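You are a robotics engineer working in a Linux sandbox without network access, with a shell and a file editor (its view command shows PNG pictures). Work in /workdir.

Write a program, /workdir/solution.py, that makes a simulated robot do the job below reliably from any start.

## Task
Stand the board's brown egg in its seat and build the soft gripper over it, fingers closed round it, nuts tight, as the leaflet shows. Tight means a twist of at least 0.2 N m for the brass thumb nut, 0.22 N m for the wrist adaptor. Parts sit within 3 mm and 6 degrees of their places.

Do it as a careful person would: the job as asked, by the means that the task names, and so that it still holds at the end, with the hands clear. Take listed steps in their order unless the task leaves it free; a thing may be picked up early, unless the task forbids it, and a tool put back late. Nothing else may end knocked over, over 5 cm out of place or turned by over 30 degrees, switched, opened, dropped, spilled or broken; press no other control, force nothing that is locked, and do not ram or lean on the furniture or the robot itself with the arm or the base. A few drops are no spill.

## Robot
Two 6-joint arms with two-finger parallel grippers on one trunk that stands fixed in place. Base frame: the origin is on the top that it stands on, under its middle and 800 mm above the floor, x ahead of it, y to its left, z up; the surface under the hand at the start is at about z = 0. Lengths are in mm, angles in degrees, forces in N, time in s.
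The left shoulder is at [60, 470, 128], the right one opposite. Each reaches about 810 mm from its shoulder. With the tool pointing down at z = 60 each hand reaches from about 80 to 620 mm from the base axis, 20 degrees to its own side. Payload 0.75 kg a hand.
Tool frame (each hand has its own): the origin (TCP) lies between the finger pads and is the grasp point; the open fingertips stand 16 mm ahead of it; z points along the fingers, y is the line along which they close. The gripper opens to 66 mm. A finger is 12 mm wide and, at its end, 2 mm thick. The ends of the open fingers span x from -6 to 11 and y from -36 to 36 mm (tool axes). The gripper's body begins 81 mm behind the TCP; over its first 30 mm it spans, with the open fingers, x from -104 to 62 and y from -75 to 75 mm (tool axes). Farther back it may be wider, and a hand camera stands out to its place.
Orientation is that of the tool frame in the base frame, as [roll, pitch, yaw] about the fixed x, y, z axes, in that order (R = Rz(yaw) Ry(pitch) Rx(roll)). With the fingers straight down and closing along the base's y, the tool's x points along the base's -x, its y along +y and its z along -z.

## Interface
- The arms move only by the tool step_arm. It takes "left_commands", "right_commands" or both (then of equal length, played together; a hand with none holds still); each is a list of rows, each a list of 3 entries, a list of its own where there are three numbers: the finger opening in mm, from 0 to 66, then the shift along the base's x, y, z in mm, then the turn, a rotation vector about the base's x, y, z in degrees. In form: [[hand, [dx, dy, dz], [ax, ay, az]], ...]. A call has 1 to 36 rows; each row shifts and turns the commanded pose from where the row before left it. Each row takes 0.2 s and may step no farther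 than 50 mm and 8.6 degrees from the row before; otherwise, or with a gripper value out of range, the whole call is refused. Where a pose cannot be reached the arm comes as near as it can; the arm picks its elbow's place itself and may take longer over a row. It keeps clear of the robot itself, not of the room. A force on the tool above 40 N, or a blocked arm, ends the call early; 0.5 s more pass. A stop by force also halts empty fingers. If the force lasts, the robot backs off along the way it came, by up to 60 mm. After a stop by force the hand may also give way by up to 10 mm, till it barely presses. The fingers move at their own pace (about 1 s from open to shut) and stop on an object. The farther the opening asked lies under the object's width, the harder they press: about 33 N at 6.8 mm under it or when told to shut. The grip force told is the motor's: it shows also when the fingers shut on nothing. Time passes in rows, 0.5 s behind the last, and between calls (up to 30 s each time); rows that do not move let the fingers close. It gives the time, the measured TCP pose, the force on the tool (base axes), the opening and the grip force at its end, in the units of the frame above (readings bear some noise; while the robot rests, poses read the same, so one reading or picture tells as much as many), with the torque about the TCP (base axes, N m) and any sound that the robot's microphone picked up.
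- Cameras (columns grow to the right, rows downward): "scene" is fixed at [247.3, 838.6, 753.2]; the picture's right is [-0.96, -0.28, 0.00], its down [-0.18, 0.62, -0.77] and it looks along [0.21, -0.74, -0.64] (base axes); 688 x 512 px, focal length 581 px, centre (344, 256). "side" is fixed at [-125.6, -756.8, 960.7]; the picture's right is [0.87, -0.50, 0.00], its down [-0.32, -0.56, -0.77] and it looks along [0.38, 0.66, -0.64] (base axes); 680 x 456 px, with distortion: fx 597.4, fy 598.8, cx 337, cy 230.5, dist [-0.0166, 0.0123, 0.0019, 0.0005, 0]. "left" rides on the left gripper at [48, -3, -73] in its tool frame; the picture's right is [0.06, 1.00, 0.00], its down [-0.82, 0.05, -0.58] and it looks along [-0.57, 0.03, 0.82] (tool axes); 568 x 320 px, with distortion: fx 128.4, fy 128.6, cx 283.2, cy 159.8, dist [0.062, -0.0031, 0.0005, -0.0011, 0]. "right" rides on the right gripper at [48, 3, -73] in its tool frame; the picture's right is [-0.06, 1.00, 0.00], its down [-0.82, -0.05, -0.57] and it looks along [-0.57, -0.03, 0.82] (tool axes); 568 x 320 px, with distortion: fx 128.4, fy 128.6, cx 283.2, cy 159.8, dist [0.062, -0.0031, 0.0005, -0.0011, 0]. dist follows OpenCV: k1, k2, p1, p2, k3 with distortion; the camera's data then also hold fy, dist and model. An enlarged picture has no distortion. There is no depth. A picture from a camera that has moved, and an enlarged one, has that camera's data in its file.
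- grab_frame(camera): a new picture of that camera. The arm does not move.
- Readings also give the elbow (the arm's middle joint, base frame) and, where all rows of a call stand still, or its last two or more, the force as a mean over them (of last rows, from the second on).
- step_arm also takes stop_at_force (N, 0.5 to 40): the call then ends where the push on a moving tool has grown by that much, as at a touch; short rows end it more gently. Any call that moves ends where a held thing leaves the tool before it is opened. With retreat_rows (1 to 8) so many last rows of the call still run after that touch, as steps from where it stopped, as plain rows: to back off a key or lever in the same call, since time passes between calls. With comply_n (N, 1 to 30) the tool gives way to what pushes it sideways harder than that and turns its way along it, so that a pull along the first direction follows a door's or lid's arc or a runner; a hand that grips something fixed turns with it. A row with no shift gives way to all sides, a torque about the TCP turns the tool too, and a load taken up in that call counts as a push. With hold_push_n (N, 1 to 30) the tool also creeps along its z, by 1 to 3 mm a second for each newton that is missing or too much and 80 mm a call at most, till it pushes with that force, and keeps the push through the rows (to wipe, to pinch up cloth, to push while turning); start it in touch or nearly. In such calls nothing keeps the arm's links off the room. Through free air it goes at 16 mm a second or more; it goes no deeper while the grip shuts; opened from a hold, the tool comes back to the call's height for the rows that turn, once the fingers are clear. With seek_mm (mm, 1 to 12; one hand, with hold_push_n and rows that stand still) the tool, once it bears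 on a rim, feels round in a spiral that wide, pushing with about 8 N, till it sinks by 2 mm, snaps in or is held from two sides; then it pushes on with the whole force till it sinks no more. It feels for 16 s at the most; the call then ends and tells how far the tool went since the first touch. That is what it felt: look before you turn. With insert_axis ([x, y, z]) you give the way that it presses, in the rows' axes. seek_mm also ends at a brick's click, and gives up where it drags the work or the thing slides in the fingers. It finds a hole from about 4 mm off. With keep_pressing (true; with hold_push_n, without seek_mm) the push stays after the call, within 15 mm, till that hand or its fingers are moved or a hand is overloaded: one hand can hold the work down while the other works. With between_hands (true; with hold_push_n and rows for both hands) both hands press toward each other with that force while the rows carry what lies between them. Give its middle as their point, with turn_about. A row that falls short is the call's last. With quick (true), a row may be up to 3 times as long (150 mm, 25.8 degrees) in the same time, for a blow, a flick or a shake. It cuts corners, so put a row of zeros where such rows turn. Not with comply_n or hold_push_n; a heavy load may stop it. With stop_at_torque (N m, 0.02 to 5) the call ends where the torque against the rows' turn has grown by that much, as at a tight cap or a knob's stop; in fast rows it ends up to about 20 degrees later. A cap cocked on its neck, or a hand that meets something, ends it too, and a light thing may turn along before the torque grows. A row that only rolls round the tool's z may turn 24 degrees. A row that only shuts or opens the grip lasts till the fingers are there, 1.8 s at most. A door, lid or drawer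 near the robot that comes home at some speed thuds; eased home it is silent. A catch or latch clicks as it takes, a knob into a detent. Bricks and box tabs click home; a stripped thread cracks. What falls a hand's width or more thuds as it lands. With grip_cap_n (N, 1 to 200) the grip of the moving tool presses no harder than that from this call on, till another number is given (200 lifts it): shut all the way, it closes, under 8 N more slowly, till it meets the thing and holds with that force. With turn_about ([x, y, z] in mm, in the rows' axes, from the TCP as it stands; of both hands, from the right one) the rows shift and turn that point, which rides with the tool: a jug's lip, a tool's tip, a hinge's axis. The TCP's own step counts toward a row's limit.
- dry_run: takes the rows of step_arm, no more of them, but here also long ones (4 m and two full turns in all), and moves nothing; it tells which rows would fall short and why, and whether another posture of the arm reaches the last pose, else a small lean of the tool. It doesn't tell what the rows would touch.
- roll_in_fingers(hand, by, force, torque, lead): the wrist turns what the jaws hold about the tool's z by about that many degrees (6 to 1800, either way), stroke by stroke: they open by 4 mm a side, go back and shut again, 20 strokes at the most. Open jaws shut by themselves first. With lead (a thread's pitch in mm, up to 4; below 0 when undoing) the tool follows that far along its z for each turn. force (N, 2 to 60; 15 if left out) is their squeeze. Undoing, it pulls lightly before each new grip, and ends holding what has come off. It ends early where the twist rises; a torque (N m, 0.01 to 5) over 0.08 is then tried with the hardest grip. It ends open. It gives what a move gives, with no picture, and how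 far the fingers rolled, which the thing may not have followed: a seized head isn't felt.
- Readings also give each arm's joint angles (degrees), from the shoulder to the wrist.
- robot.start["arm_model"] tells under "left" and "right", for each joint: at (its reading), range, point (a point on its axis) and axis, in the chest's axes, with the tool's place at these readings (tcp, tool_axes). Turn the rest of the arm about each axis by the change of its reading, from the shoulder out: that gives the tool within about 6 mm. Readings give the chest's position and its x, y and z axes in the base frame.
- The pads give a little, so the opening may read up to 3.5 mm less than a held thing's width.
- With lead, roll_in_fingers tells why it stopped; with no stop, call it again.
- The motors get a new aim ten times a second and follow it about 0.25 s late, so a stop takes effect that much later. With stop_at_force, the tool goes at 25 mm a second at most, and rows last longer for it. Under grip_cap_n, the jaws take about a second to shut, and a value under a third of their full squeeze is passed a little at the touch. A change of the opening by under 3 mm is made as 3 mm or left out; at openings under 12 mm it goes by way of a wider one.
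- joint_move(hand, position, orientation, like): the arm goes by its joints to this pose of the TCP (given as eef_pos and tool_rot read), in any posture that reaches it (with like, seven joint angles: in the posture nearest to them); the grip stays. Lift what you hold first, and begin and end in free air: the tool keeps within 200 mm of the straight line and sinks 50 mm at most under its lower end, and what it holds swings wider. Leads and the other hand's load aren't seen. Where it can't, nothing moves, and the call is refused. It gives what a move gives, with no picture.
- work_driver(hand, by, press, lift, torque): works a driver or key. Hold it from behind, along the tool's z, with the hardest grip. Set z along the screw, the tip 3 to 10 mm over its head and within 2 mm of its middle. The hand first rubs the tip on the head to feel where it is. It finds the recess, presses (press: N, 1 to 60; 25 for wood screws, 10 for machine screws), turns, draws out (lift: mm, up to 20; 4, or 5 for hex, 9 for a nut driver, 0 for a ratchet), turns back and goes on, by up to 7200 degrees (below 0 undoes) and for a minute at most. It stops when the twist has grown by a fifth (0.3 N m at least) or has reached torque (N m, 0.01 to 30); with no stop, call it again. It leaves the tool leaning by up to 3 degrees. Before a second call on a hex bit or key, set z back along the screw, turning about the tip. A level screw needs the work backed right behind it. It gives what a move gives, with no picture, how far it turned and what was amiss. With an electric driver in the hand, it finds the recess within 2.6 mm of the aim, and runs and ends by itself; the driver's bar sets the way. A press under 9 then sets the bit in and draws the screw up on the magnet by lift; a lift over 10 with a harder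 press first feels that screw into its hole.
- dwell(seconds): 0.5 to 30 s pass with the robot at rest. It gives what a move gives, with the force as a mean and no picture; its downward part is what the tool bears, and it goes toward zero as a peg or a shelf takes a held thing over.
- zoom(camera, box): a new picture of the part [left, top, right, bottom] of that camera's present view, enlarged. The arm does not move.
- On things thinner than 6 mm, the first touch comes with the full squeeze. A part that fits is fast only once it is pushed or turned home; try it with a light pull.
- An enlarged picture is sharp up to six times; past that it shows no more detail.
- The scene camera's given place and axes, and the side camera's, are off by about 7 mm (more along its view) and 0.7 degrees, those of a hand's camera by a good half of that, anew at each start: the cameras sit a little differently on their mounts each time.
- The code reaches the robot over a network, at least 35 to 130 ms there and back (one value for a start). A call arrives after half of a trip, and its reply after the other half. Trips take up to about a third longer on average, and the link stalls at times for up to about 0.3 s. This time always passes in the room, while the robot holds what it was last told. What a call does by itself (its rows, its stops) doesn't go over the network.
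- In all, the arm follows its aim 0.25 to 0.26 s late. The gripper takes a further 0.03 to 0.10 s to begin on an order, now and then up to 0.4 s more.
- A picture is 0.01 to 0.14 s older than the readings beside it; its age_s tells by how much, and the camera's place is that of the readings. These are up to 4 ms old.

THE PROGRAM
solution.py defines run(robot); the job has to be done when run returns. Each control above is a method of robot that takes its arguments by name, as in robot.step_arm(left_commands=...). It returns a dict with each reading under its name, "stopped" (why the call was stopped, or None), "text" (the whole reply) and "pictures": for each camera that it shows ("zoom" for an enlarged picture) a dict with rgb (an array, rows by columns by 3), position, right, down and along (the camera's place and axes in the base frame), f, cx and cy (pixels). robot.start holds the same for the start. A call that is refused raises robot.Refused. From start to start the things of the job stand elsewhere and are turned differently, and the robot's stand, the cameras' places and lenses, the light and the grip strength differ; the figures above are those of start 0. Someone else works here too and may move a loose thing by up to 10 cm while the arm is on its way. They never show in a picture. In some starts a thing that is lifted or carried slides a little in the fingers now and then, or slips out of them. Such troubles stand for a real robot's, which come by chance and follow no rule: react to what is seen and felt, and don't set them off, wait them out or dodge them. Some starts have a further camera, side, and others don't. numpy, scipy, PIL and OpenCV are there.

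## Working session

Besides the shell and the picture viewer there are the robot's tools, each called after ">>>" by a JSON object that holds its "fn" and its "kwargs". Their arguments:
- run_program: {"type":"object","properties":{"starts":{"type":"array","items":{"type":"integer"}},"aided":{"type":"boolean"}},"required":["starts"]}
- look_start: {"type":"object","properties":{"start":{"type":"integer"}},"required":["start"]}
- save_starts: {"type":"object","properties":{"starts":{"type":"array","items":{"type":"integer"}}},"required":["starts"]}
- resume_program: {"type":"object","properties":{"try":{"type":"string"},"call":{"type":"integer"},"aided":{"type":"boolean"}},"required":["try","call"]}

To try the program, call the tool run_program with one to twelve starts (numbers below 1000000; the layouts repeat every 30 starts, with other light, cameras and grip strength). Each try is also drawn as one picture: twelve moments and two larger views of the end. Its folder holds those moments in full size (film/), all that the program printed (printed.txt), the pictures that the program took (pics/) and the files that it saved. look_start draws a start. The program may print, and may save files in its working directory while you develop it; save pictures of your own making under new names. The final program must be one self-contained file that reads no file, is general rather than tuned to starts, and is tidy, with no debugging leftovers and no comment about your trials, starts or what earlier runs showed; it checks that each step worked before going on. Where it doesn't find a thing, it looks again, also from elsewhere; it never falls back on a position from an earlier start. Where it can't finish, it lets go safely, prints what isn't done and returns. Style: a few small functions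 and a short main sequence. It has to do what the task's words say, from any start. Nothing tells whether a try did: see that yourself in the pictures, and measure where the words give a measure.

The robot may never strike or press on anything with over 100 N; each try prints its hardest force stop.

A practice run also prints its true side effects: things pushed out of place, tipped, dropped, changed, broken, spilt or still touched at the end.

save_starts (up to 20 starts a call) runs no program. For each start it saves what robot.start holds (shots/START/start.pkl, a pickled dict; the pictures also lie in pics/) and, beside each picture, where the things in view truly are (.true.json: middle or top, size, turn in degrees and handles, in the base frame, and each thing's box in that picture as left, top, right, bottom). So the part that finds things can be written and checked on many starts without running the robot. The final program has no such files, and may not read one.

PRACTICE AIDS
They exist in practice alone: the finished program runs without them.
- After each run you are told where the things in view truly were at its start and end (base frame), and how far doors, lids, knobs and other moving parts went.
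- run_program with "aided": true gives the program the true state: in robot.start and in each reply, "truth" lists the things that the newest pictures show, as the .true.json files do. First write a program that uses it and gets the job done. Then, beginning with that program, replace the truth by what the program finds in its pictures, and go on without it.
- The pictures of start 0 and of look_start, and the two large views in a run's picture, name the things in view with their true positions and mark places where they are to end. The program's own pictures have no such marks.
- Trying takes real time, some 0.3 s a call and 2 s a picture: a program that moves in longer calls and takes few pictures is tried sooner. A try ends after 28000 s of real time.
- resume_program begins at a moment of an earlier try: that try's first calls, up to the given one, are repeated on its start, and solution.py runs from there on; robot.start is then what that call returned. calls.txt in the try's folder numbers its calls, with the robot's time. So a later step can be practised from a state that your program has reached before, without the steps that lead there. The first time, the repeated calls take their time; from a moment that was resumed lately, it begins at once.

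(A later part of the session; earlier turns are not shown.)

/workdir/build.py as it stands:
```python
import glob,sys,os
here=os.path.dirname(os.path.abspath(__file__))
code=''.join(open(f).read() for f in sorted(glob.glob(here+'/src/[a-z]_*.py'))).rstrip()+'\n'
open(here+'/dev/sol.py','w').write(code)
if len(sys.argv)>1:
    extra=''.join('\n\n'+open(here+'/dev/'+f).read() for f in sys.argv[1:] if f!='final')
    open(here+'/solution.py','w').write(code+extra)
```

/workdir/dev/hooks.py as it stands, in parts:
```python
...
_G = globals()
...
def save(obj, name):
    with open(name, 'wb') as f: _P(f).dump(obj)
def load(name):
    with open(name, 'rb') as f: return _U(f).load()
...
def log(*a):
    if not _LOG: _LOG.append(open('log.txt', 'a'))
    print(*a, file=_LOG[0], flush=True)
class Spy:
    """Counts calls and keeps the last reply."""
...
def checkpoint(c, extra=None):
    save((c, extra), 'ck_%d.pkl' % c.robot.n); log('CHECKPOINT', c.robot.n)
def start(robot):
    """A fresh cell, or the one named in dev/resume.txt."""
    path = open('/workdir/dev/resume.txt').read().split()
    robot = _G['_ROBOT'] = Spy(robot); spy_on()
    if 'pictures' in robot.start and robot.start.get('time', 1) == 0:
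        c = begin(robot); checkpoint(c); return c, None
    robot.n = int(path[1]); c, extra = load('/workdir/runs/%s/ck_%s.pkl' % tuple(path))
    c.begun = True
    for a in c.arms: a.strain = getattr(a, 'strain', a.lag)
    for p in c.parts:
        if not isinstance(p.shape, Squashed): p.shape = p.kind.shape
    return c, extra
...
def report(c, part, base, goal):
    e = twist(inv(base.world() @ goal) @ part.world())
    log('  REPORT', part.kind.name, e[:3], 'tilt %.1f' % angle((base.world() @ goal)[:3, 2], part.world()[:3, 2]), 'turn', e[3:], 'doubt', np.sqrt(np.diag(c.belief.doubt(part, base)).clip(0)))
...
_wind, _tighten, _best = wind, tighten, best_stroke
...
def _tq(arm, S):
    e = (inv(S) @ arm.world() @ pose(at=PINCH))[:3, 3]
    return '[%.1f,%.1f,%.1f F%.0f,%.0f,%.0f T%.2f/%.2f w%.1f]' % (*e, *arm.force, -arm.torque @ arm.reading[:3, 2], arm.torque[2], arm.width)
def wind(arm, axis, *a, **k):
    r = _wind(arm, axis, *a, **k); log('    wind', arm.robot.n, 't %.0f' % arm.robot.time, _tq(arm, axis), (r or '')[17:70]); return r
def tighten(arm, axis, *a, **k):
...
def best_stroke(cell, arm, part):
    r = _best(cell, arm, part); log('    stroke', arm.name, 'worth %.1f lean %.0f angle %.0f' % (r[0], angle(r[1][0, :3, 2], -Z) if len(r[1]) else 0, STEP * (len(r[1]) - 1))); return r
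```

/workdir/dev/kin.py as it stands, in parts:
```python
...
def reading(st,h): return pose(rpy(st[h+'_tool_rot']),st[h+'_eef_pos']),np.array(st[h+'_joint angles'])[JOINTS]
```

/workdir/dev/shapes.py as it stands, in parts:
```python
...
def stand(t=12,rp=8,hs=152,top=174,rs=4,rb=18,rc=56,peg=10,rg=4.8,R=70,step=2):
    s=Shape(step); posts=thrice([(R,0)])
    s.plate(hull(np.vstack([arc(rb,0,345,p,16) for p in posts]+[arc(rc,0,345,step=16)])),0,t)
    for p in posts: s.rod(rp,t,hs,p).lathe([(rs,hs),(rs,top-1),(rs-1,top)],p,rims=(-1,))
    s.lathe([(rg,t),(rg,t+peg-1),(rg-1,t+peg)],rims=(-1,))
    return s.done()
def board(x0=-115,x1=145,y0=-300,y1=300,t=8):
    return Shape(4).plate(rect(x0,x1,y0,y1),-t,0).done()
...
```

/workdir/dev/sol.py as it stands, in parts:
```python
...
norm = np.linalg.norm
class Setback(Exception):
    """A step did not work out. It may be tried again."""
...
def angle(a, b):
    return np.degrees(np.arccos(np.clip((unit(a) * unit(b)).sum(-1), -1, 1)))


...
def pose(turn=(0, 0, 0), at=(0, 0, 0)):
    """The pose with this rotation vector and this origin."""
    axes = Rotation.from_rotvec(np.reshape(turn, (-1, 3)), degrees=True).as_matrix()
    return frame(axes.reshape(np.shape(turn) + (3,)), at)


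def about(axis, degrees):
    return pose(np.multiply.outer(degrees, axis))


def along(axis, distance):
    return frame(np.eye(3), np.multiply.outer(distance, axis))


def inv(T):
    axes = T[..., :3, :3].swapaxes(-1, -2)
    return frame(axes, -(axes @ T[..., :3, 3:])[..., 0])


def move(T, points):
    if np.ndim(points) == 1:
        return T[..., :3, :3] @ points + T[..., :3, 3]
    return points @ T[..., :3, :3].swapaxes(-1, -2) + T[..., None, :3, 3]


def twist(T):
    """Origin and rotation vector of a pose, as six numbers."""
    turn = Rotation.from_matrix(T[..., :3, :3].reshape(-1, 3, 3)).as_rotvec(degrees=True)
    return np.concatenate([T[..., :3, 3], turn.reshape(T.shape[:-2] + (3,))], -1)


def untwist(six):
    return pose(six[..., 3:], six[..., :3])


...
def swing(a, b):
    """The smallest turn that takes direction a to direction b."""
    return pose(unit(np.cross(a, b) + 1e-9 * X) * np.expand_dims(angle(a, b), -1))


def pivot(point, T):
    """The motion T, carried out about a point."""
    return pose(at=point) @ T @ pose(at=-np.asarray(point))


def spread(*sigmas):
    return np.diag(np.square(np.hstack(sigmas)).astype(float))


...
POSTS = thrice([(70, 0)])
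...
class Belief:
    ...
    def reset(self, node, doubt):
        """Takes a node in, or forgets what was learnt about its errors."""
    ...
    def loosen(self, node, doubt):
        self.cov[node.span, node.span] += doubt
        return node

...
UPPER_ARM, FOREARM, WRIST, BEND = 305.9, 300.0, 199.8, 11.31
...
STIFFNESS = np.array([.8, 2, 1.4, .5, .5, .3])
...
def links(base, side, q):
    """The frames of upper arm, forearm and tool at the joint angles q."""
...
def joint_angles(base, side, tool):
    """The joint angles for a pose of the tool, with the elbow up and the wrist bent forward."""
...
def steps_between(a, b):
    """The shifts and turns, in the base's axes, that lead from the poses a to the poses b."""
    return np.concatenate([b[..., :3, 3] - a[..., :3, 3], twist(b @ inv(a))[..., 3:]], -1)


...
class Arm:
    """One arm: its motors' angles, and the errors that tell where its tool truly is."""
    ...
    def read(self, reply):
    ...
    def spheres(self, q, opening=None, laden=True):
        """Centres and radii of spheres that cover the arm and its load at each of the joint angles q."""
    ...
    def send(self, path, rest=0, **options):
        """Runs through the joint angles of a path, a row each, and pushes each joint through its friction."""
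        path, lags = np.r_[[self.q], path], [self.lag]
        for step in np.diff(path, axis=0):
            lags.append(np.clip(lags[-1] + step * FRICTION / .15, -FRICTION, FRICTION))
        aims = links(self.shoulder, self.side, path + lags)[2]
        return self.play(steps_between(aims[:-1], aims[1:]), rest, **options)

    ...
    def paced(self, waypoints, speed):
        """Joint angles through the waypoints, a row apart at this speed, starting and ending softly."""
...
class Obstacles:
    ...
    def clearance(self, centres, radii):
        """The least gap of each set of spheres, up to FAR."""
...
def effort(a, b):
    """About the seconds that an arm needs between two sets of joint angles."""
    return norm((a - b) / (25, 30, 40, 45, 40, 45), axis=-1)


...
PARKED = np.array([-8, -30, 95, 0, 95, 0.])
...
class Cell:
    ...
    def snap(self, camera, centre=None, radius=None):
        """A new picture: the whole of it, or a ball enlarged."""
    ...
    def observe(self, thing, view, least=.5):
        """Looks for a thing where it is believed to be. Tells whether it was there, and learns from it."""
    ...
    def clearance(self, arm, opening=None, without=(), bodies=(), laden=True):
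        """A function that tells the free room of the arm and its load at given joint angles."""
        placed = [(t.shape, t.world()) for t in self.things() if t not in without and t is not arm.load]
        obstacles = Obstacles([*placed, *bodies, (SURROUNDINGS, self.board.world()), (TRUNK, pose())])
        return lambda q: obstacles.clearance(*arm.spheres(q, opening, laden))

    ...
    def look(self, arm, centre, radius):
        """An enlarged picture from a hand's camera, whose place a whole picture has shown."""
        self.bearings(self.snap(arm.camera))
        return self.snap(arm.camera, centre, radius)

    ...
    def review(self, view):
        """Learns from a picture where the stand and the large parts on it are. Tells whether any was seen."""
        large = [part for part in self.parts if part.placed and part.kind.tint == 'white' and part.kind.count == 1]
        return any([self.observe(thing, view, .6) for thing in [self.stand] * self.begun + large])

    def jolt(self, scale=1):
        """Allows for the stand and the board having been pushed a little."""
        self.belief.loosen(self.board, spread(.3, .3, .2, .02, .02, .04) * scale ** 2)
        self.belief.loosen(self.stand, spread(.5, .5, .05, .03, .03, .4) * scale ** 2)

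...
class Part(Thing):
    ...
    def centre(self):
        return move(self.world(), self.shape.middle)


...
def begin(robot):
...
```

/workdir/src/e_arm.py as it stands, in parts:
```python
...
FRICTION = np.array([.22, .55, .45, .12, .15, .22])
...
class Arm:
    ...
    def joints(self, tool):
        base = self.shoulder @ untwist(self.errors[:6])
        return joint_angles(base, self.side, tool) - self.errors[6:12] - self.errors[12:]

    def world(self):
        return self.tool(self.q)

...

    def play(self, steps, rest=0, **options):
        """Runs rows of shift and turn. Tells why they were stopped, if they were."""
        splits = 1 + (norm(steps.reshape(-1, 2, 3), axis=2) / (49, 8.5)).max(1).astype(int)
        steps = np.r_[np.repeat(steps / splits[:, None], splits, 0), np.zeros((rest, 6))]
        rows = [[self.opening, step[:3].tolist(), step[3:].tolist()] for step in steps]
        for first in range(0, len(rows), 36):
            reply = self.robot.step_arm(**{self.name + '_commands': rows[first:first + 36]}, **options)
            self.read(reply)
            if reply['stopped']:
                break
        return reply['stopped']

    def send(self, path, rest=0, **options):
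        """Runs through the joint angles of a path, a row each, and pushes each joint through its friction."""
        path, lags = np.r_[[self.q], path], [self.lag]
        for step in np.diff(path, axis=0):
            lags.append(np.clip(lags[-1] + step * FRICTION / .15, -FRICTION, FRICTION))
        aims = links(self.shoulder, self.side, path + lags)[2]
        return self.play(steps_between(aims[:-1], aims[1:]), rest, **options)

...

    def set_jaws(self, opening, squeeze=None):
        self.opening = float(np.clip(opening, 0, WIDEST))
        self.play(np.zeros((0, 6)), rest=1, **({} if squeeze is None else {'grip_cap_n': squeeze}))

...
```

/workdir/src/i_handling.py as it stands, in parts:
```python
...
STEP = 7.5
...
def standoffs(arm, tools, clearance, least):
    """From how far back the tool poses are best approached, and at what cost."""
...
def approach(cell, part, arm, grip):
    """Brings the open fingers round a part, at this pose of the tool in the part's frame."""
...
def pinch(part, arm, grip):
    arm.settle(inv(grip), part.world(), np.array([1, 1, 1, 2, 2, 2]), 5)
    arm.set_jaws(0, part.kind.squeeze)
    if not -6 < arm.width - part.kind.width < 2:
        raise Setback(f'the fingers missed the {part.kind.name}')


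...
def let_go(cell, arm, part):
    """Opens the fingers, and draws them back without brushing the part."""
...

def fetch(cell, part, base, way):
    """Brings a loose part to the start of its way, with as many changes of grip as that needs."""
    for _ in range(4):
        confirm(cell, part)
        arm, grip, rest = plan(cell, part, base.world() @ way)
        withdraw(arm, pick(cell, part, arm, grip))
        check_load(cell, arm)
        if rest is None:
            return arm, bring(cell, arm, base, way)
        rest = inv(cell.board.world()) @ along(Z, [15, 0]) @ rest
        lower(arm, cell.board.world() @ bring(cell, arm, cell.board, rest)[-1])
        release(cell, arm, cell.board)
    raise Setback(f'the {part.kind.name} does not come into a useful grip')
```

>>> {"fn": "resume_program", "kwargs": {"try": "035_start16", "call": 259}}

```text
start 16: the program crashed; ended at 495 s after 139 calls; force stops 0; side effects: none; picture: runs/036_start16/film.png
truly, at the start (base frame, mm): egg seat middle [258.0, 254.0, 37.0], turned 134.0 degrees; test egg middle [217.0, 111.0, 51.0], turned -9.0 degrees; gripper palm middle [398.0, 250.0, 52.0], turned -90.0 degrees; bellows finger middle [407.0, -94.0, 109.0], turned 0.0 degrees; seal ring middle [463.0, -95.0, 23.0], turned -53.0 degrees; bellows finger middle [407.0, -150.0, 109.0], turned 0.0 degrees; seal ring middle [154.0, -240.0, 7.0], turned 41.0 degrees; bellows finger middle [407.0, -206.0, 109.0], turned 0.0 degrees; seal ring middle [357.0, -219.0, 28.0], turned -179.0 degrees; air manifold middle [212.0, -110.0, 29.0], turned -5.0 degrees; brass thumb nut middle [196.0, 343.0, 30.0], turned -177.0 degrees; brass thumb nut middle [445.0, 94.0, 30.0], turned -130.0 degrees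; brass thumb nut middle [430.0, -24.0, 30.0], turned -4.0 degrees; wrist adaptor middle [254.0, -203.0, 45.0], turned -31.0 degrees; inlet coupling middle [379.0, 348.0, 31.0], turned -110.0 degrees; trial stand middle [326.0, 50.0, 110.0], turned -90.0 degrees
truly, at the end (base frame, mm): egg seat middle [339.0, 46.0, 49.0], turned -29.0 degrees; test egg middle [339.0, 46.0, 83.0], turned -94.0 degrees; gripper palm middle [330.0, 36.0, 203.0], turned 139.0 degrees; bellows finger middle [407.0, -94.0, 109.0], turned 0.0 degrees; seal ring middle [468.0, -99.0, 21.0], turned -103.0 degrees; bellows finger middle [407.0, -150.0, 109.0], turned 0.0 degrees; seal ring middle [154.0, -240.0, 7.0], turned 41.0 degrees; bellows finger middle [407.0, -206.0, 109.0], turned 0.0 degrees; seal ring middle [357.0, -219.0, 28.0], turned -179.0 degrees; air manifold middle [213.0, -110.0, 29.0], turned -5.0 degrees; brass thumb nut middle [407.0, 32.0, 192.0], turned 29.0 degrees; brass thumb nut middle [445.0, 94.0, 30.0], turned -130.0 degrees; brass thumb nut middle [430.0, -24.0, 30.0], turned -4.0 degrees; wrist adaptor middle [254.0, -203.0, 45.0], turned -31.0 degrees; inlet coupling middle [350.0, 367.0, 21.0], turned -61.0 degrees; trial stand middle [354.0, 43.0, 110.0], turned -102.0 degrees
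Traceback (most recent call last):
  File "solution.py", line 1906, in run
    screw(c, nut, c.stand, goal)
    ~~~~~^^^^^^^^^^^^^^^^^^^^^^^
  File "solution.py", line 1666, in screw
    raise Setback(f'the {part.kind.name} has come off')
SOL.Setback: the nut has come off
```

```bash
cd /workdir; grep -v " see " runs/036*/log.txt | cut -c1-260 | head -150
```

```text
    stroke left worth 13.4 lean 10 angle 135
    stroke right worth 1.3 lean 32 angle 45
   send 260 left 24 rows from [  59.3   24.2   52.4  -15.4   90.1 -141.3] to [ 52.9  33.7  34.3  -1.6 102.7  -3.7] miss [  0.5   9.3 -17.6  -1.5  11.6  -0.3] F [-2.9  3.3 -0.4] None time: 303.2 | left_eef_pos: [382.5, 51.8, 259.3] | left_tool_rot: [176.9, 5.8,
    wind 277 t 317 [0.2,0.7,13.6 F7,-10,7 T0.03/0.11 w24.4] 
    wind 278 t 319 [0.2,0.6,13.5 F-9,9,-0 T0.04/0.12 w24.4] 
    wind 279 t 321 [1.6,-0.2,13.3 F-13,13,-1 T0.15/0.14 w24.4] 
   send 281 left 19 rows from [ 47.6  38.5  35.5  12.4 103.1 -72.6] to [ 56.9  36.1  40.  -12.5 100.5  65.6] miss [-0.1  3.9 -6.7 -1.4  5.5 -1.6] F [-7.2 12.  -4. ] None time: 326.6 | left_eef_pos: [387.2, 54.2, 211.2] | left_tool_rot: [175.2, 12.5, -169.4] | 
    wind 289 t 334 [1.5,-1.2,13.2 F6,-11,6 T0.11/0.14 w25.0] 
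    wind 290 t 336 [2.0,-1.3,13.1 F-6,8,0 T0.04/0.10 w25.0] 
    wind 291 t 339 [2.9,-2.0,13.2 F-10,8,0 T0.12/0.14 w25.0] 
   send 293 left 19 rows from [ 47.4  37.5  38.   12.6 100.6 -72. ] to [ 56.6  36.8  38.8 -11.9 101.1  64.9] miss [-0.1  4.2 -7.4 -1.2  6.1 -1.7] F [-7.2 12.1 -4.2] None time: 344.6 | left_eef_pos: [388.2, 53.7, 210.9] | left_tool_rot: [175.2, 11.6, -169.7] | 
    wind 300 t 351 [0.4,0.7,13.4 F7,-12,6 T0.06/0.12 w24.4] 
    wind 301 t 353 [1.2,1.5,13.4 F-7,9,-0 T0.09/0.13 w24.4] 
    wind 302 t 355 [2.5,0.6,13.4 F-9,8,-1 T0.14/0.13 w24.4] 
   send 304 left 19 rows from [ 47.9  43.8  25.1  11.4 109.6 -72.1] to [ 56.5  38.1  36.3 -11.5 102.2  64.1] miss [  0.2   7.3 -13.9  -2.2   9.6  -2.7] F [-5.6 10.  -4.5] None time: 360.0 | left_eef_pos: [389.3, 49.0, 214.5] | left_tool_rot: [174.7, 11.6, -170
    wind 312 t 368 [0.0,0.7,11.2 F6,-9,5 T0.10/0.14 w25.0] 
    wind 313 t 370 [-0.1,0.6,11.0 F-9,8,-0 T0.05/0.12 w25.0] 
    wind 314 t 372 [0.9,-0.3,11.1 F-12,13,-1 T0.14/0.14 w25.0] 
   send 316 left 19 rows from [ 48.4  43.8  26.4  11.7 108.6 -72.8] to [ 56.2  38.2  36.3 -11.1 102.   62.5] miss [  0.1   8.1 -15.4  -1.9  10.6  -2.8] F [-1.5  2.3  0.2] None time: 378.1 | left_eef_pos: [390.8, 49.0, 212.8] | left_tool_rot: [174.6, 10.7, -172
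    wind 324 t 386 [0.1,0.1,13.3 F9,-13,6 T0.05/0.11 w24.4] 
    wind 325 t 388 [-0.2,0.2,13.7 F-7,6,-0 T0.01/0.05 w24.5] 
    wind 326 t 390 [1.0,-1.2,12.7 F-6,7,-0 T0.08/0.15 w24.4] 
   send 328 left 19 rows from [ 48.7  50.2  13.6  11.5 116.2 -72.4] to [ 56.   38.5  35.9 -10.8 102.1  62. ] miss [  0.4   8.9 -18.5  -2.4  11.8  -3.1] F [0.6 1.3 1.5] None time: 395.0 | left_eef_pos: [390.5, 46.8, 218.9] | left_tool_rot: [175.4, 11.1, -172.5]
    wind 334 t 402 [-0.5,0.7,11.4 F8,-11,6 T0.04/0.10 w25.0] 
    wind 335 t 403 [0.6,2.0,11.4 F-8,7,1 T0.04/0.10 w25.0] 
    wind 336 t 406 [3.0,0.6,11.5 F-8,8,-1 T0.13/0.15 w25.0] 
   send 338 left 19 rows from [ 48.3  45.7  22.7  11.2 110.2 -73.6] to [ 55.9  39.4  34.3 -10.5 102.9  61.6] miss [  0.3   5.8 -11.2  -1.7   8.   -2.3] F [-4.9  8.5 -3.1] None time: 410.9 | left_eef_pos: [390.2, 47.1, 212.7] | left_tool_rot: [175.4, 10.4, -172
    wind 346 t 418 [2.5,-1.9,13.9 F7,-13,7 T0.09/0.12 w24.2] 
    wind 347 t 419 [2.0,-2.2,14.2 F-6,7,1 T0.10/0.15 w24.2] 
    wind 348 t 422 [1.3,-2.2,14.0 F-11,12,-0 T0.13/0.18 w24.2] 
   send 350 left 19 rows from [ 48.7  41.6  30.1  10.9 104.5 -74. ] to [ 55.8  39.6  34.  -10.2 102.7  59.8] miss [ -0.1   6.1 -11.4  -1.4   8.1  -1.9] F [-6.1  9.9 -3.8] None time: 427.6 | left_eef_pos: [394.0, 47.7, 208.9] | left_tool_rot: [175.3, 9.8, -174.
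    wind 358 t 435 [2.3,-1.0,2.2 F10,-13,7 T0.11/0.16 w24.7] 
    wind 359 t 437 [2.1,-0.7,2.3 F-6,6,-0 T0.08/0.13 w24.7] 
    wind 360 t 439 [2.4,-0.7,1.9 F-2,1,2 T0.11/0.09 w24.7] 
   send 362 left 19 rows from [ 48.9  45.1  25.8   9.7 107.1 -75.4] to [ 55.7  40.4  32.5  -9.9 103.3  59.5] miss [  0.5   9.7 -19.6  -1.9  12.1  -2.9] F [-1.7  5.1 -2.2] None time: 444.1 | left_eef_pos: [391.1, 42.2, 214.1] | left_tool_rot: [175.9, 9.9, -174.
    wind 370 t 451 [-0.2,0.3,8.8 F9,-12,7 T0.05/0.09 w24.2] 
    wind 371 t 453 [1.3,1.9,8.6 F-8,9,-0 T0.07/0.11 w24.4] 
    wind 372 t 454 [4.9,1.6,7.9 F6,-8,0 T0.10/0.07 w24.4] 
   send 374 left 19 rows from [ 48.4  49.4  15.1  11.  115.1 -75.6] to [ 55.7  41.1  31.5  -9.8 104.   59.2] miss [  0.4   8.6 -16.3  -1.6  10.   -2.2] F [-2.1  3.3  0. ] None time: 460.0 | left_eef_pos: [392.2, 40.7, 207.3] | left_tool_rot: [175.7, 9.5, -174.
    wind 382 t 468 [4.3,-1.4,9.2 F8,-12,7 T0.10/0.15 w25.0] 
    wind 383 t 470 [3.1,-2.2,9.1 F-7,7,-0 T0.04/0.10 w25.0] 
    wind 384 t 473 [1.5,-5.4,9.4 F2,-0,5 T0.16/0.15 w24.8] 
   send 386 left 19 rows from [ 48.8  47.8  19.5  11.4 110.1 -75.9] to [ 55.5  42.   29.7  -9.7 104.7  58.6] miss [  0.6   8.6 -16.4  -1.5  10.5  -2.3] F [-2.5  3.7 -0.9] None time: 478.4 | left_eef_pos: [391.0, 40.6, 208.0] | left_tool_rot: [175.6, 9.2, -175.
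    wind 393 t 486 [0.7,3.9,9.9 F3,-6,4 T0.05/0.11 w24.4] 
    wind 394 t 488 [3.3,5.7,9.8 F-11,13,0 T0.07/0.11 w24.4] 
    wind 395 t 489 [11.2,0.2,17.0 F-3,2,-7 T0.10/0.16 w24.5] 
   send 397 left 19 rows from [ 47.6  50.8  11.3  10.5 113.  -53. ] to [ 55.6  42.6  28.7  -9.5 104.9  58.1] miss [  0.6   5.9 -11.9  -2.1   7.7  -5.5] F [-3.2  5.  -0.9] None time: 495.1 | left_eef_pos: [392.3, 39.7, 211.1] | left_tool_rot: [175.5, 9.9, -179.
```

```bash
cd /workdir; ls runs/036_start16 | head -20; head -c 600 runs/036_start16/calls.txt; ls dev | tr '\n' ' '; grep -rho "the commanded pose is now[^|]*" runs/*/log.txt runs/*/printed.txt | sort | uniq -c | sort -rn | head -5
```

```text
calls.txt
film
film.png
log.txt
o
pics
printed.txt
solution.py
1 11.1 s step_arm
2 13.9 s step_arm
3 18.8 s step_arm
4 18.8 s grab_frame
5 19.5 s zoom
6 22.6 s step_arm
7 22.6 s grab_frame
8 22.9 s zoom
9 25.5 s step_arm
10 25.6 s grab_frame
11 26.4 s zoom
12 30.3 s step_arm
13 30.3 s grab_frame
14 30.5 s zoom
15 33.2 s step_arm
16 33.3 s grab_frame
17 33.4 s zoom
18 38.2 s step_arm
19 38.2 s grab_frame
20 38.4 s zoom
21 40.9 s step_arm
22 41.0 s grab_frame
23 41.1 s zoom
24 43.4 s step_arm
25 43.5 s grab_frame
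26 43.6 s zoom
27 46.5 s step_arm
28 46.6 s grab_frame
29 46.7 s zoom
30 49.4 s step_arm
31 49.5 s grab_frame
32 49.6 s zoom
33 54.5 s step_arm
34__pycache__ base.py cams006.pkl fit005.pkl hooks.py id17.pkl kin.py mo.py mont.py o0.txt o1.txt plot.py r_exp.py r_noise.py r_survey.py resume.txt sfit.py shapes.py sol.py t1.py t10.py t11.py t12.py t13.py t14.py t15.py t16.py t17.py t18.py t19.py t2.py t20.py t21.py t22.py t23.py t24.py t25.py t26.py t3.py t4.py t5.py t6.py t7.py t8.py t9.py tints.pkl truth.py v1.py v2.py v3.py v4.py vis.py       2 the commanded pose is now the measured one
      1 the commanded pose is now the measured one time: 508.7 
      1 the commanded pose is now the measured one []
      1 the commanded pose is now th
```

View /workdir/runs/036_start16/film.png

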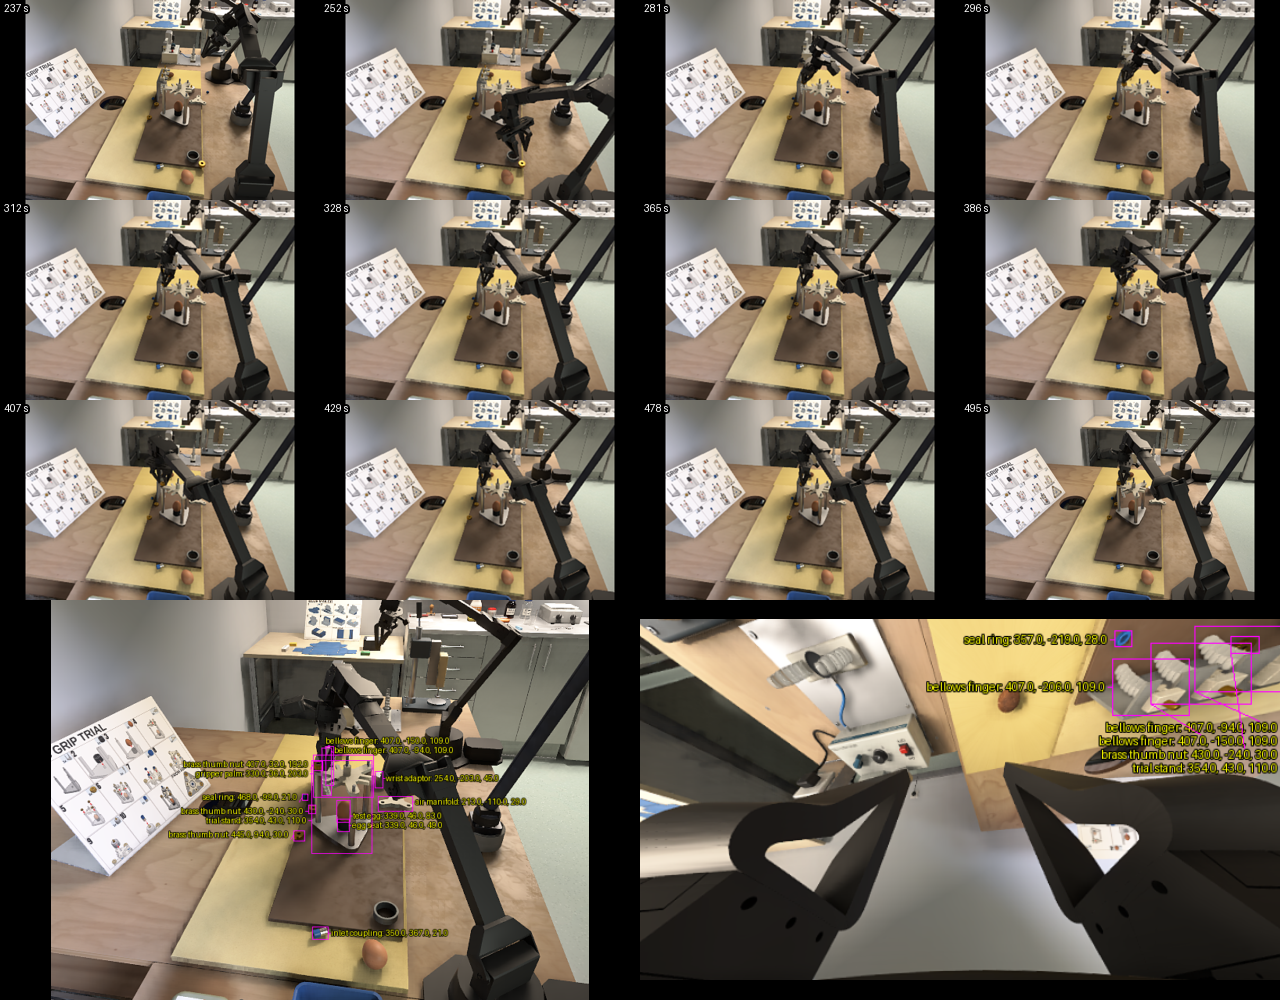

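```bash
cd /workdir; cat > dev/r_sag.py <<'E'
def run(robot):
    rec = []
    robot = _G['_ROBOT'] = Spy(robot)
    arms = [Arm(robot, n) for n in ('left', 'right')]
    rng = np.random.default_rng(1)
    play = Arm.play
    def spy(s, steps, rest=0, **o):
        r = play(s, steps, rest, **o); rec.append((s.name, steps.copy(), s.reading.copy(), s.force, s.torque, r)); return r
    Arm.play = spy
    for arm in arms:
        rec.append((arm.name, np.zeros((0, 6)), arm.reading.copy(), arm.force, arm.torque, None))
    for arm in arms: arm.send(arm.paced(PARKED, 200), rest=1)
    for arm in arms:
        n = 0
        while n < 28:
            q = rng.uniform([0, -30, 36, -60, 30, -140], [45, 40, 130, 60, 118, 140])
            fine = np.linspace(arm.q, q, 20); cs, rs = arm.spheres(fine)
            if (cs[..., 2] - rs).min() < 235 or (cs[..., 1] * -arm.side).min() < -150 or cs[..., 0].max() > 650: continue
            n += 1
            arm.send(arm.paced(q, 200), rest=1)
        arm.send(arm.paced(PARKED, 200), rest=1)
    save((rec, [a.shoulder for a in arms]), 'rec.pkl')
E
python3 build.py hooks.py r_sag.py
```

```text
(no output)
```

>>> {"fn": "run_program", "kwargs": {"starts": [16,46,3]}}

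```text
start 16: the program ran to its end; ended at 290 s after 64 calls; force stops 0; side effects: none; picture: runs/037_start16/film.png
truly, at the start (base frame, mm): egg seat middle [258.0, 254.0, 37.0], turned 134.0 degrees; test egg middle [217.0, 111.0, 51.0], turned -9.0 degrees; gripper palm middle [398.0, 250.0, 52.0], turned -90.0 degrees; bellows finger middle [407.0, -94.0, 109.0], turned 0.0 degrees; seal ring middle [463.0, -95.0, 23.0], turned -53.0 degrees; bellows finger middle [407.0, -150.0, 109.0], turned 0.0 degrees; seal ring middle [154.0, -240.0, 7.0], turned 41.0 degrees; bellows finger middle [407.0, -206.0, 109.0], turned 0.0 degrees; seal ring middle [357.0, -219.0, 28.0], turned -179.0 degrees; air manifold middle [212.0, -110.0, 29.0], turned -5.0 degrees; brass thumb nut middle [196.0, 343.0, 30.0], turned -177.0 degrees; brass thumb nut middle [445.0, 94.0, 30.0], turned -130.0 degrees; brass thumb nut middle [430.0, -24.0, 30.0], turned -4.0 degrees; wrist adaptor middle [254.0, -203.0, 45.0], turned -31.0 degrees; inlet coupling middle [379.0, 348.0, 31.0], turned -110.0 degrees; trial stand middle [326.0, 50.0, 110.0], turned -90.0 degrees
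truly, at the end (base frame, mm): egg seat middle [258.0, 254.0, 37.0], turned 134.0 degrees; test egg middle [217.0, 111.0, 51.0], turned -9.0 degrees; gripper palm middle [398.0, 250.0, 52.0], turned -90.0 degrees; bellows finger middle [407.0, -94.0, 109.0], turned 0.0 degrees; seal ring middle [463.0, -95.0, 23.0], turned -53.0 degrees; bellows finger middle [407.0, -150.0, 109.0], turned 0.0 degrees; seal ring middle [154.0, -240.0, 7.0], turned 41.0 degrees; bellows finger middle [407.0, -206.0, 109.0], turned 0.0 degrees; seal ring middle [357.0, -219.0, 28.0], turned -179.0 degrees; air manifold middle [212.0, -110.0, 29.0], turned -5.0 degrees; brass thumb nut middle [196.0, 343.0, 30.0], turned -177.0 degrees; brass thumb nut middle [445.0, 94.0, 30.0], turned -130.0 degrees; brass thumb nut middle [430.0, -24.0, 30.0], turned -4.0 degrees; wrist adaptor middle [254.0, -203.0, 45.0], turned -31.0 degrees; inlet coupling middle [379.0, 348.0, 31.0], turned -110.0 degrees; left soft finger tip middle [255.0, -704.0, 108.0], turned to -0.0 degrees (shut 0.0, open 40.0)
truly, parts that move: left soft finger upper link turns from 0 (shut) to 40 (open) degrees: -0.1 at the start, -0.1 to -0.1 on the way, -0.1 at the end; egg box lid turns from 0 (shut) to 150 (open) degrees: -0 at the start, -0 to -0 on the way, -0 at the end; left soft finger tip turns from 0 (shut) to 40 (open) degrees: -0 at the start, -0 to -0 on the way, -0 at the end

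start 46: the program ran to its end; ended at 294 s after 64 calls; force stops 0; side effects: none; picture: runs/037_start46/film.png
truly, at the start (base frame, mm): egg seat middle [258.0, 254.0, 37.0], turned 134.0 degrees; test egg middle [217.0, 111.0, 51.0], turned -9.0 degrees; gripper palm middle [398.0, 250.0, 52.0], turned -90.0 degrees; bellows finger middle [407.0, -94.0, 109.0], turned 0.0 degrees; seal ring middle [463.0, -95.0, 23.0], turned -53.0 degrees; bellows finger middle [407.0, -150.0, 109.0], turned 0.0 degrees; seal ring middle [154.0, -240.0, 7.0], turned 41.0 degrees; bellows finger middle [407.0, -206.0, 109.0], turned 0.0 degrees; seal ring middle [357.0, -219.0, 28.0], turned -179.0 degrees; air manifold middle [212.0, -110.0, 29.0], turned -5.0 degrees; brass thumb nut middle [196.0, 343.0, 30.0], turned -177.0 degrees; brass thumb nut middle [445.0, 94.0, 30.0], turned -130.0 degrees; brass thumb nut middle [430.0, -24.0, 30.0], turned -4.0 degrees; wrist adaptor middle [254.0, -203.0, 45.0], turned -31.0 degrees; inlet coupling middle [379.0, 348.0, 31.0], turned -110.0 degrees; trial stand middle [326.0, 50.0, 110.0], turned -90.0 degrees
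truly, at the end (base frame, mm): egg seat middle [258.0, 254.0, 37.0], turned 134.0 degrees; test egg middle [217.0, 111.0, 51.0], turned -9.0 degrees; gripper palm middle [398.0, 250.0, 52.0], turned -90.0 degrees; bellows finger middle [407.0, -94.0, 109.0], turned 0.0 degrees; seal ring middle [463.0, -95.0, 23.0], turned -53.0 degrees; bellows finger middle [407.0, -150.0, 109.0], turned 0.0 degrees; seal ring middle [154.0, -240.0, 7.0], turned 41.0 degrees; bellows finger middle [407.0, -206.0, 109.0], turned 0.0 degrees; seal ring middle [357.0, -219.0, 28.0], turned -179.0 degrees; air manifold middle [212.0, -110.0, 29.0], turned -5.0 degrees; brass thumb nut middle [196.0, 343.0, 30.0], turned -177.0 degrees; brass thumb nut middle [445.0, 94.0, 30.0], turned -130.0 degrees; brass thumb nut middle [430.0, -24.0, 30.0], turned -4.0 degrees; wrist adaptor middle [254.0, -203.0, 45.0], turned -31.0 degrees; inlet coupling middle [379.0, 348.0, 31.0], turned -110.0 degrees; left soft finger tip middle [255.0, -704.0, 108.0], turned to -0.0 degrees (shut 0.0, open 40.0)
truly, parts that move: air pump switch slides from 0 (shut) to 16 (open) mm: 0 at the start, 0 to 0 on the way, 0 at the end; egg box lid turns from 0 (shut) to 150 (open) degrees: -0 at the start, -0 to -0 on the way, -0 at the end; left soft finger tip turns from 0 (shut) to 40 (open) degrees: -0 at the start, -0 to -0 on the way, -0 at the end

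start 3: the program ran to its end; ended at 291 s after 64 calls; force stops 0; side effects: none; picture: runs/037_start3/film.png
truly, at the start (base frame, mm): egg seat middle [218.0, 192.0, 37.0], turned 23.0 degrees; test egg middle [507.0, 23.0, 34.0], turned -105.0 degrees; gripper palm middle [455.0, 263.0, 52.0], turned -69.0 degrees; bellows finger middle [407.0, -144.0, 109.0], turned 0.0 degrees; seal ring middle [383.0, -317.0, 12.0], turned -2.0 degrees; bellows finger middle [407.0, -200.0, 109.0], turned 0.0 degrees; seal ring middle [421.0, -77.0, 28.0], turned -175.0 degrees; bellows finger middle [406.0, -256.0, 109.0], turned 0.0 degrees; seal ring middle [451.0, -166.0, 28.0], turned -118.0 degrees; air manifold middle [226.0, -167.0, 29.0], turned 174.0 degrees; brass thumb nut middle [443.0, 137.0, 30.0], turned -21.0 degrees; brass thumb nut middle [310.0, 210.0, 30.0], turned 41.0 degrees; brass thumb nut middle [289.0, 261.0, 30.0], turned -99.0 degrees; wrist adaptor middle [336.0, -118.0, 45.0], turned -74.0 degrees; inlet coupling middle [198.0, 18.0, 30.0], turned -141.0 degrees; trial stand middle [326.0, 0.0, 110.0], turned -90.0 degrees
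truly, at the end (base frame, mm): egg seat middle [218.0, 192.0, 37.0], turned 23.0 degrees; test egg middle [507.0, 23.0, 34.0], turned -105.0 degrees; gripper palm middle [455.0, 263.0, 52.0], turned -69.0 degrees; bellows finger middle [407.0, -144.0, 109.0], turned 0.0 degrees; seal ring middle [383.0, -317.0, 12.0], turned -2.0 degrees; bellows finger middle [407.0, -200.0, 109.0], turned 0.0 degrees; seal ring middle [421.0, -77.0, 28.0], turned -175.0 degrees; bellows finger middle [406.0, -256.0, 109.0], turned 0.0 degrees; seal ring middle [451.0, -166.0, 28.0], turned -118.0 degrees; air manifold middle [226.0, -167.0, 29.0], turned 174.0 degrees; brass thumb nut middle [443.0, 137.0, 30.0], turned -21.0 degrees; brass thumb nut middle [310.0, 210.0, 30.0], turned 41.0 degrees; brass thumb nut middle [289.0, 261.0, 30.0], turned -99.0 degrees; wrist adaptor middle [336.0, -118.0, 45.0], turned -74.0 degrees; inlet coupling middle [198.0, 18.0, 30.0], turned -141.0 degrees; white mushroom middle [342.0, 505.0, 18.0], turned -132.0 degrees
truly, parts that move: egg box lid turns from 0 (shut) to 150 (open) degrees: -0 at the start, -0 to -0 on the way, -0 at the end
```

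```bash
cd /workdir; ls runs | tail -3
```

```text
037_start16
037_start3
037_start46
```

```bash
cd /workdir/dev; export OMP_NUM_THREADS=1; cat > t27.py <<'E'
from sol import *
exec(open('hooks.py').read())
from scipy.optimize import least_squares
np.set_printoptions(precision=2)
for st in (16,46,3):
    rec, sh = load('../runs/037_start%d/rec.pkl'%st)
    for name, side, base in (('left',-1,sh[0]),('right',1,sh[1])):
        R=[r for r in rec if r[0]==name]
        q=np.array([joint_angles(base,side,r[2]) for r in R])
        def cmds(e):
            T=R[0][2].copy(); T[:3,3]+=e[:3]; T[:3,:3]=pose(e[3:])[:3,:3]@T[:3,:3]; out=[]
            for r in R:
                for s in r[1]:
                    T[:3,3]+=s[:3]; T[:3,:3]=pose(s[3:])[:3,:3]@T[:3,:3]
                out.append(joint_angles(base,side,T))
            return np.array(out)
        strain=[]
        for r,qq in zip(R,q):
            wr=links(base,side,qq+.01*np.eye(7,6,-1))[2]@along(Z,-WRIST)
            strain.append(-(steps_between(wr[0],wr[1:])/.01@np.r_[np.degrees(r[3])/1000,r[4]])/STIFFNESS)
        strain=np.array(strain)
        def feats(qq):
            up,fo,to=links(base,side,qq)
            pts=lambda q_:np.stack([ (links(base,side,q_)[1])[...,2,3], (links(base,side,q_)[2]@along(Z,-WRIST))[...,2,3], links(base,side,q_)[2][...,2,3], (links(base,side,q_)[2]@along(X,100))[...,2,3]],-1)
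            return (pts(qq+.01*np.eye(6))-pts(qq))/.01
        F=np.array([feats(qq) for qq in q])/STIFFNESS[:,None]
        def res(x): return (cmds(x[:6])-q-F@x[6:10]-strain*x[10:16])[1:].ravel()
        x=least_squares(res,np.r_[np.zeros(10),np.ones(6)],loss='soft_l1',f_scale=.3).x
        print(st,name,'e0',x[:6],'m',x[6:10].round(3).tolist(),'strain gain',x[10:],'rms',res(x).reshape(-1,6).std(0),'mean',res(x).reshape(-1,6).mean(0))
        if st==16 and name=='left':
            d=cmds(x[:6])-q
            for k in range(1,14): print('   ',q[k].round(0),d[k],strain[k])
E
python3 t27.py
```

```text
16 left e0 [ 0.72  0.94  7.65 -1.08 -0.86 -0.04] m [-0.022, 0.063, 0.066, -0.004] strain gain [0.68 0.59 0.74 1.17 0.19 0.66] rms [0.24 0.16 0.35 0.19 0.32 0.22] mean [-0.08  0.04 -0.05  0.   -0.07  0.  ]
    [-10. -30.  93.   2.  96.  -2.] [-0.26 -0.38  0.43  0.06 -0.9  -0.2 ] [-0.15 -0.3   0.58  0.13 -0.23 -0.38]
    [ 37.  -1.  88. -56.  96.  10.] [ 0.08  0.18 -1.04 -0.65 -0.2   0.64] [ 0.17  0.32 -0.71 -0.19 -0.02  0.23]
    [ 23. -21.  93.  33.  86. 119.] [-0.35 -0.69  0.14  0.47 -0.69 -0.07] [-0.17 -0.49  0.58  0.16 -0.23  0.37]
    [  2.   7.  79. -51.  86.  97.] [-0.39 -0.16 -1.01 -0.55 -0.34 -0.14] [-0.04  0.47 -0.65 -0.07  0.15 -0.28]
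    [ 11. -29.  95.  28. 106. -60.] [ 0.07 -0.35 -0.01  0.4   0.02 -0.4 ] [ 0.15 -0.23  0.52  0.23  0.15 -0.31]
    [ 41.   1.  91. -57.  90. 117.] [-0.07 -0.09 -0.92 -0.63 -0.23  0.34] [-0.2   0.2  -0.67 -0.2  -0.22  0.21]
    [ 37. -26. 112. -39.  65. -52.] [-0.47 -0.24 -0.33  0.03 -0.27 -0.49] [-0.11 -0.52  0.49 -0.05 -0.23 -0.27]
    [ 31. -16.  72. -59.  54. -22.] [-0.47 -0.21 -0.8  -0.37 -0.66  0.37] [-0.32  0.08 -0.88 -0.07 -0.31 -0.  ]
    [ 46. -11.  57. -51.  56.  73.] [ 0.01 -0.31 -0.43 -0.09 -0.56  0.63] [ 0.47  0.21 -0.68  0.15  0.26  0.34]
    [ 30. -21.  71.  -7.  90. -13.] [-0.27 -0.58  0.11 -0.04 -0.35 -0.07] [-0.17 -0.37  0.48  0.09  0.19 -0.36]
    [  5. -15.  62. -24.  58.  22.] [-0.41 -0.21 -0.67  0.07 -0.58  0.23] [-0.14  0.17 -0.71 -0.01 -0.15  0.32]
    [  30.    7.   41.    1.   52. -104.] [ 0.56 -0.25 -0.98 -0.49 -0.17  0.11] [-0.04  0.25 -0.12 -0.06 -0.22 -0.1 ]
    [44. -1. 60. 37. 45. 70.] [ 0.02 -1.07 -0.23  0.64 -0.24  0.08] [ 0.05 -0.82  0.3   0.24 -0.29  0.38]
16 right e0 [ 1.94  2.05  5.38  0.86 -0.96  0.2 ] m [-0.019, 0.048, 0.096, -0.014] strain gain [0.32 0.9  0.93 1.27 0.35 0.71] rms [0.27 0.23 0.33 0.35 0.27 0.46] mean [ 0.23  0.13 -0.1  -0.07 -0.01  0.02]
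46 left e0 [-0.42  1.4  11.31 -1.18 -0.88  0.12] m [0.108, 0.094, 0.061, 0.001] strain gain [0.58 0.97 0.67 1.37 0.1  1.12] rms [0.25 0.18 0.36 0.3  0.23 0.25] mean [-0.16  0.06 -0.03  0.08  0.05 -0.01]
46 right e0 [ 0.69 -0.19  6.48  0.82 -0.76  0.07] m [0.066, 0.09, 0.054, 0.009] strain gain [0.59 0.85 0.67 1.27 0.28 1.  ] rms [0.23 0.17 0.21 0.23 0.17 0.26] mean [-0.01 -0.02 -0.01  0.02  0.05 -0.  ]
3 left e0 [ 1.31  1.21  7.28 -1.04 -0.63  0.06] m [0.097, 0.042, 0.099, -0.021] strain gain [0.29 0.92 0.95 1.09 0.39 1.01] rms [0.23 0.2  0.33 0.23 0.22 0.28] mean [-0.04  0.07 -0.05  0.02 -0.03  0.01]
3 right e0 [ 0.4  -0.06  9.27  1.1  -0.87  0.06] m [0.1, 0.081, 0.066, 0.002] strain gain [0.51 0.81 0.85 0.69 0.36 0.85] rms [0.22 0.19 0.32 0.2  0.24 0.22] mean [ 0.05  0.02 -0.04  0.03  0.06 -0.  ]
```

```bash
cd /workdir; python3 - <<'E'
p='src/e_arm.py'; s=open(p).read()
a=s.index('    def send('); b=s.index('    def set_jaws(')
s=s[:a]+'''    def follow(self, path, lags, **options):
        """Runs through joint angles, a row each, aiming past them by the lags and by the sag under gravity."""
        _, fore, tool = links(self.shoulder, self.side, path[:, None] + .01 * np.eye(7, 6, -1))
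        heights = .05 * fore[..., 2, 3] + .145 * move(tool, -96 * Z)[..., 2]
        aims = links(self.shoulder, self.side, path + lags + (heights[:, 1:] - heights[:, :1]) / .01 / STIFFNESS)[2]
        return self.play(steps_between(aims[:-1], aims[1:]), **options)

    def send(self, path, **options):
        """Runs along a path of joint angles, and pushes each joint through its friction."""
        path, lags = np.r_[[self.q], path], [self.lag]
        for step in np.diff(path, axis=0):
            lags.append(np.clip(lags[-1] + step * FRICTION / .15, -FRICTION, FRICTION))
        return self.follow(path, lags, **options)

    def steer(self, path, **options):
        """Like send, for a tool that is held by something. It eases off the force that has built up."""
        path = np.r_[[self.q], path]
        return self.follow(path, np.r_[[self.strain], FRICTION * np.tanh(np.diff(path, axis=0) / .15)], **options)

'''+s[b:]
s=s.replace('''    def play(self, steps, rest=0, **options):
        """Runs rows of shift and turn. Tells why they were stopped, if they were."""
        splits = 1 + (norm(steps.reshape(-1, 2, 3), axis=2) / (49, 8.5)).max(1).astype(int)
        steps = np.r_[np.repeat(steps / splits[:, None], splits, 0), np.zeros((rest, 6))]
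''','''    def play(self, steps, rest=0, wait=0, **options):
        """Runs rows of shift and turn, with still rows before and after. Tells why they were stopped, if at all."""
        splits = 1 + (norm(steps.reshape(-1, 2, 3), axis=2) / (49, 25 if 'quick' in options else 8.5)).max(1).astype(int)
        steps = np.pad(np.repeat(steps / splits[:, None], splits, 0), ((wait, rest), (0, 0)))
''')
open(p,'w').write(s)
p='src/i_handling.py'; s=open(p).read()
a=s.index('def wind('); b=s.index('def fetch(')
s=s[:a]+'''def wind(arm, held, axis, degrees, **options):
    """Turns a frame held by the hand clockwise about the z of another, and leads it onto that axis."""
    start = inv(axis) @ arm.world() @ held
    shares = np.linspace(0, 1, round(degrees / STEP) + 1)[1:]
    off = np.r_[start[:2, 3], .3 + degrees / 330, twist(swing(Z, start[:3, 2]))[3:]]
    path = axis @ untwist(-np.outer(shares, off)) @ pivot(start[:3, 3], about(Z, -degrees * shares)) @ start
    return arm.steer(arm.joints(path @ inv(held)), **options)


def tighten(arm, axis, torque):
    """Turns on in small steps till the twist is high enough. Tells whether it got so."""
    for _ in range(10):
        arm.send(arm.joints(axis @ about(Z, [-2]) @ inv(axis) @ arm.world()))
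        if -arm.torque @ arm.reading[:3, 2] > torque:
            return True
    return False


def screw(cell, part, base, goal):
    """Runs a threaded part down to its place and tightens it."""
    part.local = goal @ along(Z, (inv(goal) @ part.local)[2, 3])
    cell.belief.reset(part, spread(.3, .3, 1.5, 1, 1, 0))
    (_, grips), arm = max([(best_stroke(cell, arm, part), arm) for arm in cell.arms], key=lambda o: o[0][0])
    stroke, home = STEP * (len(grips) - 1), inv(cell.board.world()) @ part.world()
    k = standoffs(arm, part.world() @ grips, cell.clearance(arm, part.kind.gape), 50)[1].argmin()
    approach(cell, part, arm, grips[k])
    for _ in range(int(4500 / stroke)):
        arm.opening = part.kind.gape
        arm.send(arm.joints(part.world() @ grips[:k + 1:2][::-1]), wait=1, rest=1, quick=True)
        view = cell.snap(arm.camera, part.centre(), 50)
        cell.review(view)
        if not cell.observe(part, view):
            raise Setback(f'the {part.kind.name} has come off')
        pinch(part, arm, grips[0])
        axis = part.world()
        held, k = inv(arm.world()) @ axis, len(grips) - 1
        axis[:2, 3] += np.clip((cell.board.world() @ home - axis)[:2, 3] / 3, -1, 1)
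        for share in np.array_split(range(k), k // 13 + 1):
            if wind(arm, held, axis, STEP * len(share), stop_at_torque=.12) and tighten(arm, axis, .33):
                return let_go(cell, arm, part)
        part.local = part.local @ along(Z, -1.1 * stroke / 360)
        cell.belief.loosen(part, spread(.1, .1, .4, .2, .2, 0))
        cell.jolt(.6)
    raise Setback(f'the {part.kind.name} does not get tight')


'''+s[b:]
open(p,'w').write(s)
p='dev/hooks.py'; s=open(p).read()
s=s.replace("""def wind(arm, axis, *a, **k):
    r = _wind(arm, axis, *a, **k); log('    wind', arm.robot.n, 't %.0f' % arm.robot.time, _tq(arm, axis), (r or '')[17:70]); return r""",
"""def wind(arm, held, axis, *a, **k):
    c = _G['CELL']; S = c.board.world() @ _G['HOME'] if 'HOME' in _G else axis
    t0 = _tq(arm, axis); r = _wind(arm, held, axis, *a, **k); e = inv(axis) @ arm.world() @ held
    log('    wind', arm.robot.n, 't %.0f' % arm.robot.time, t0, '->', _tq(arm, axis), 'tilt %.1f' % angle(e[:3, 2], Z), 'stand', twist(c.stand.local)[[0, 1, 5]], 'h %.1f' % (inv(c.stand.world()) @ axis)[2, 3], (r or '')[17:70]); return r""")
s=s.replace("c = begin(robot); checkpoint(c)","c = _G['CELL'] = begin(robot); c.begun = True; checkpoint(c)")
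s=s.replace("    c.begun = True\n    for a","    c.begun = True; _G['CELL'] = c\n    for a")
open(p,'w').write(s)
E
cat > dev/r_exp.py <<'E'
VERBOSE = 1
def run(robot):
    c, k = start(robot)
    nut = c.parts[k]; goal = pose(at=(*POSTS[0], 160))
    screw(c, nut, c.stand, goal)
    arm = max(c.arms, key=lambda a: effort(a.q, PARKED))
    c.observe(nut, c.look(arm, nut.centre(), 40)); report(c, nut, c.stand, goal)
    nut.placed = True
    checkpoint(c)
E
echo "035_start16 259" > dev/resume.txt; python3 build.py hooks.py r_exp.py
```

```text
(no output)
```

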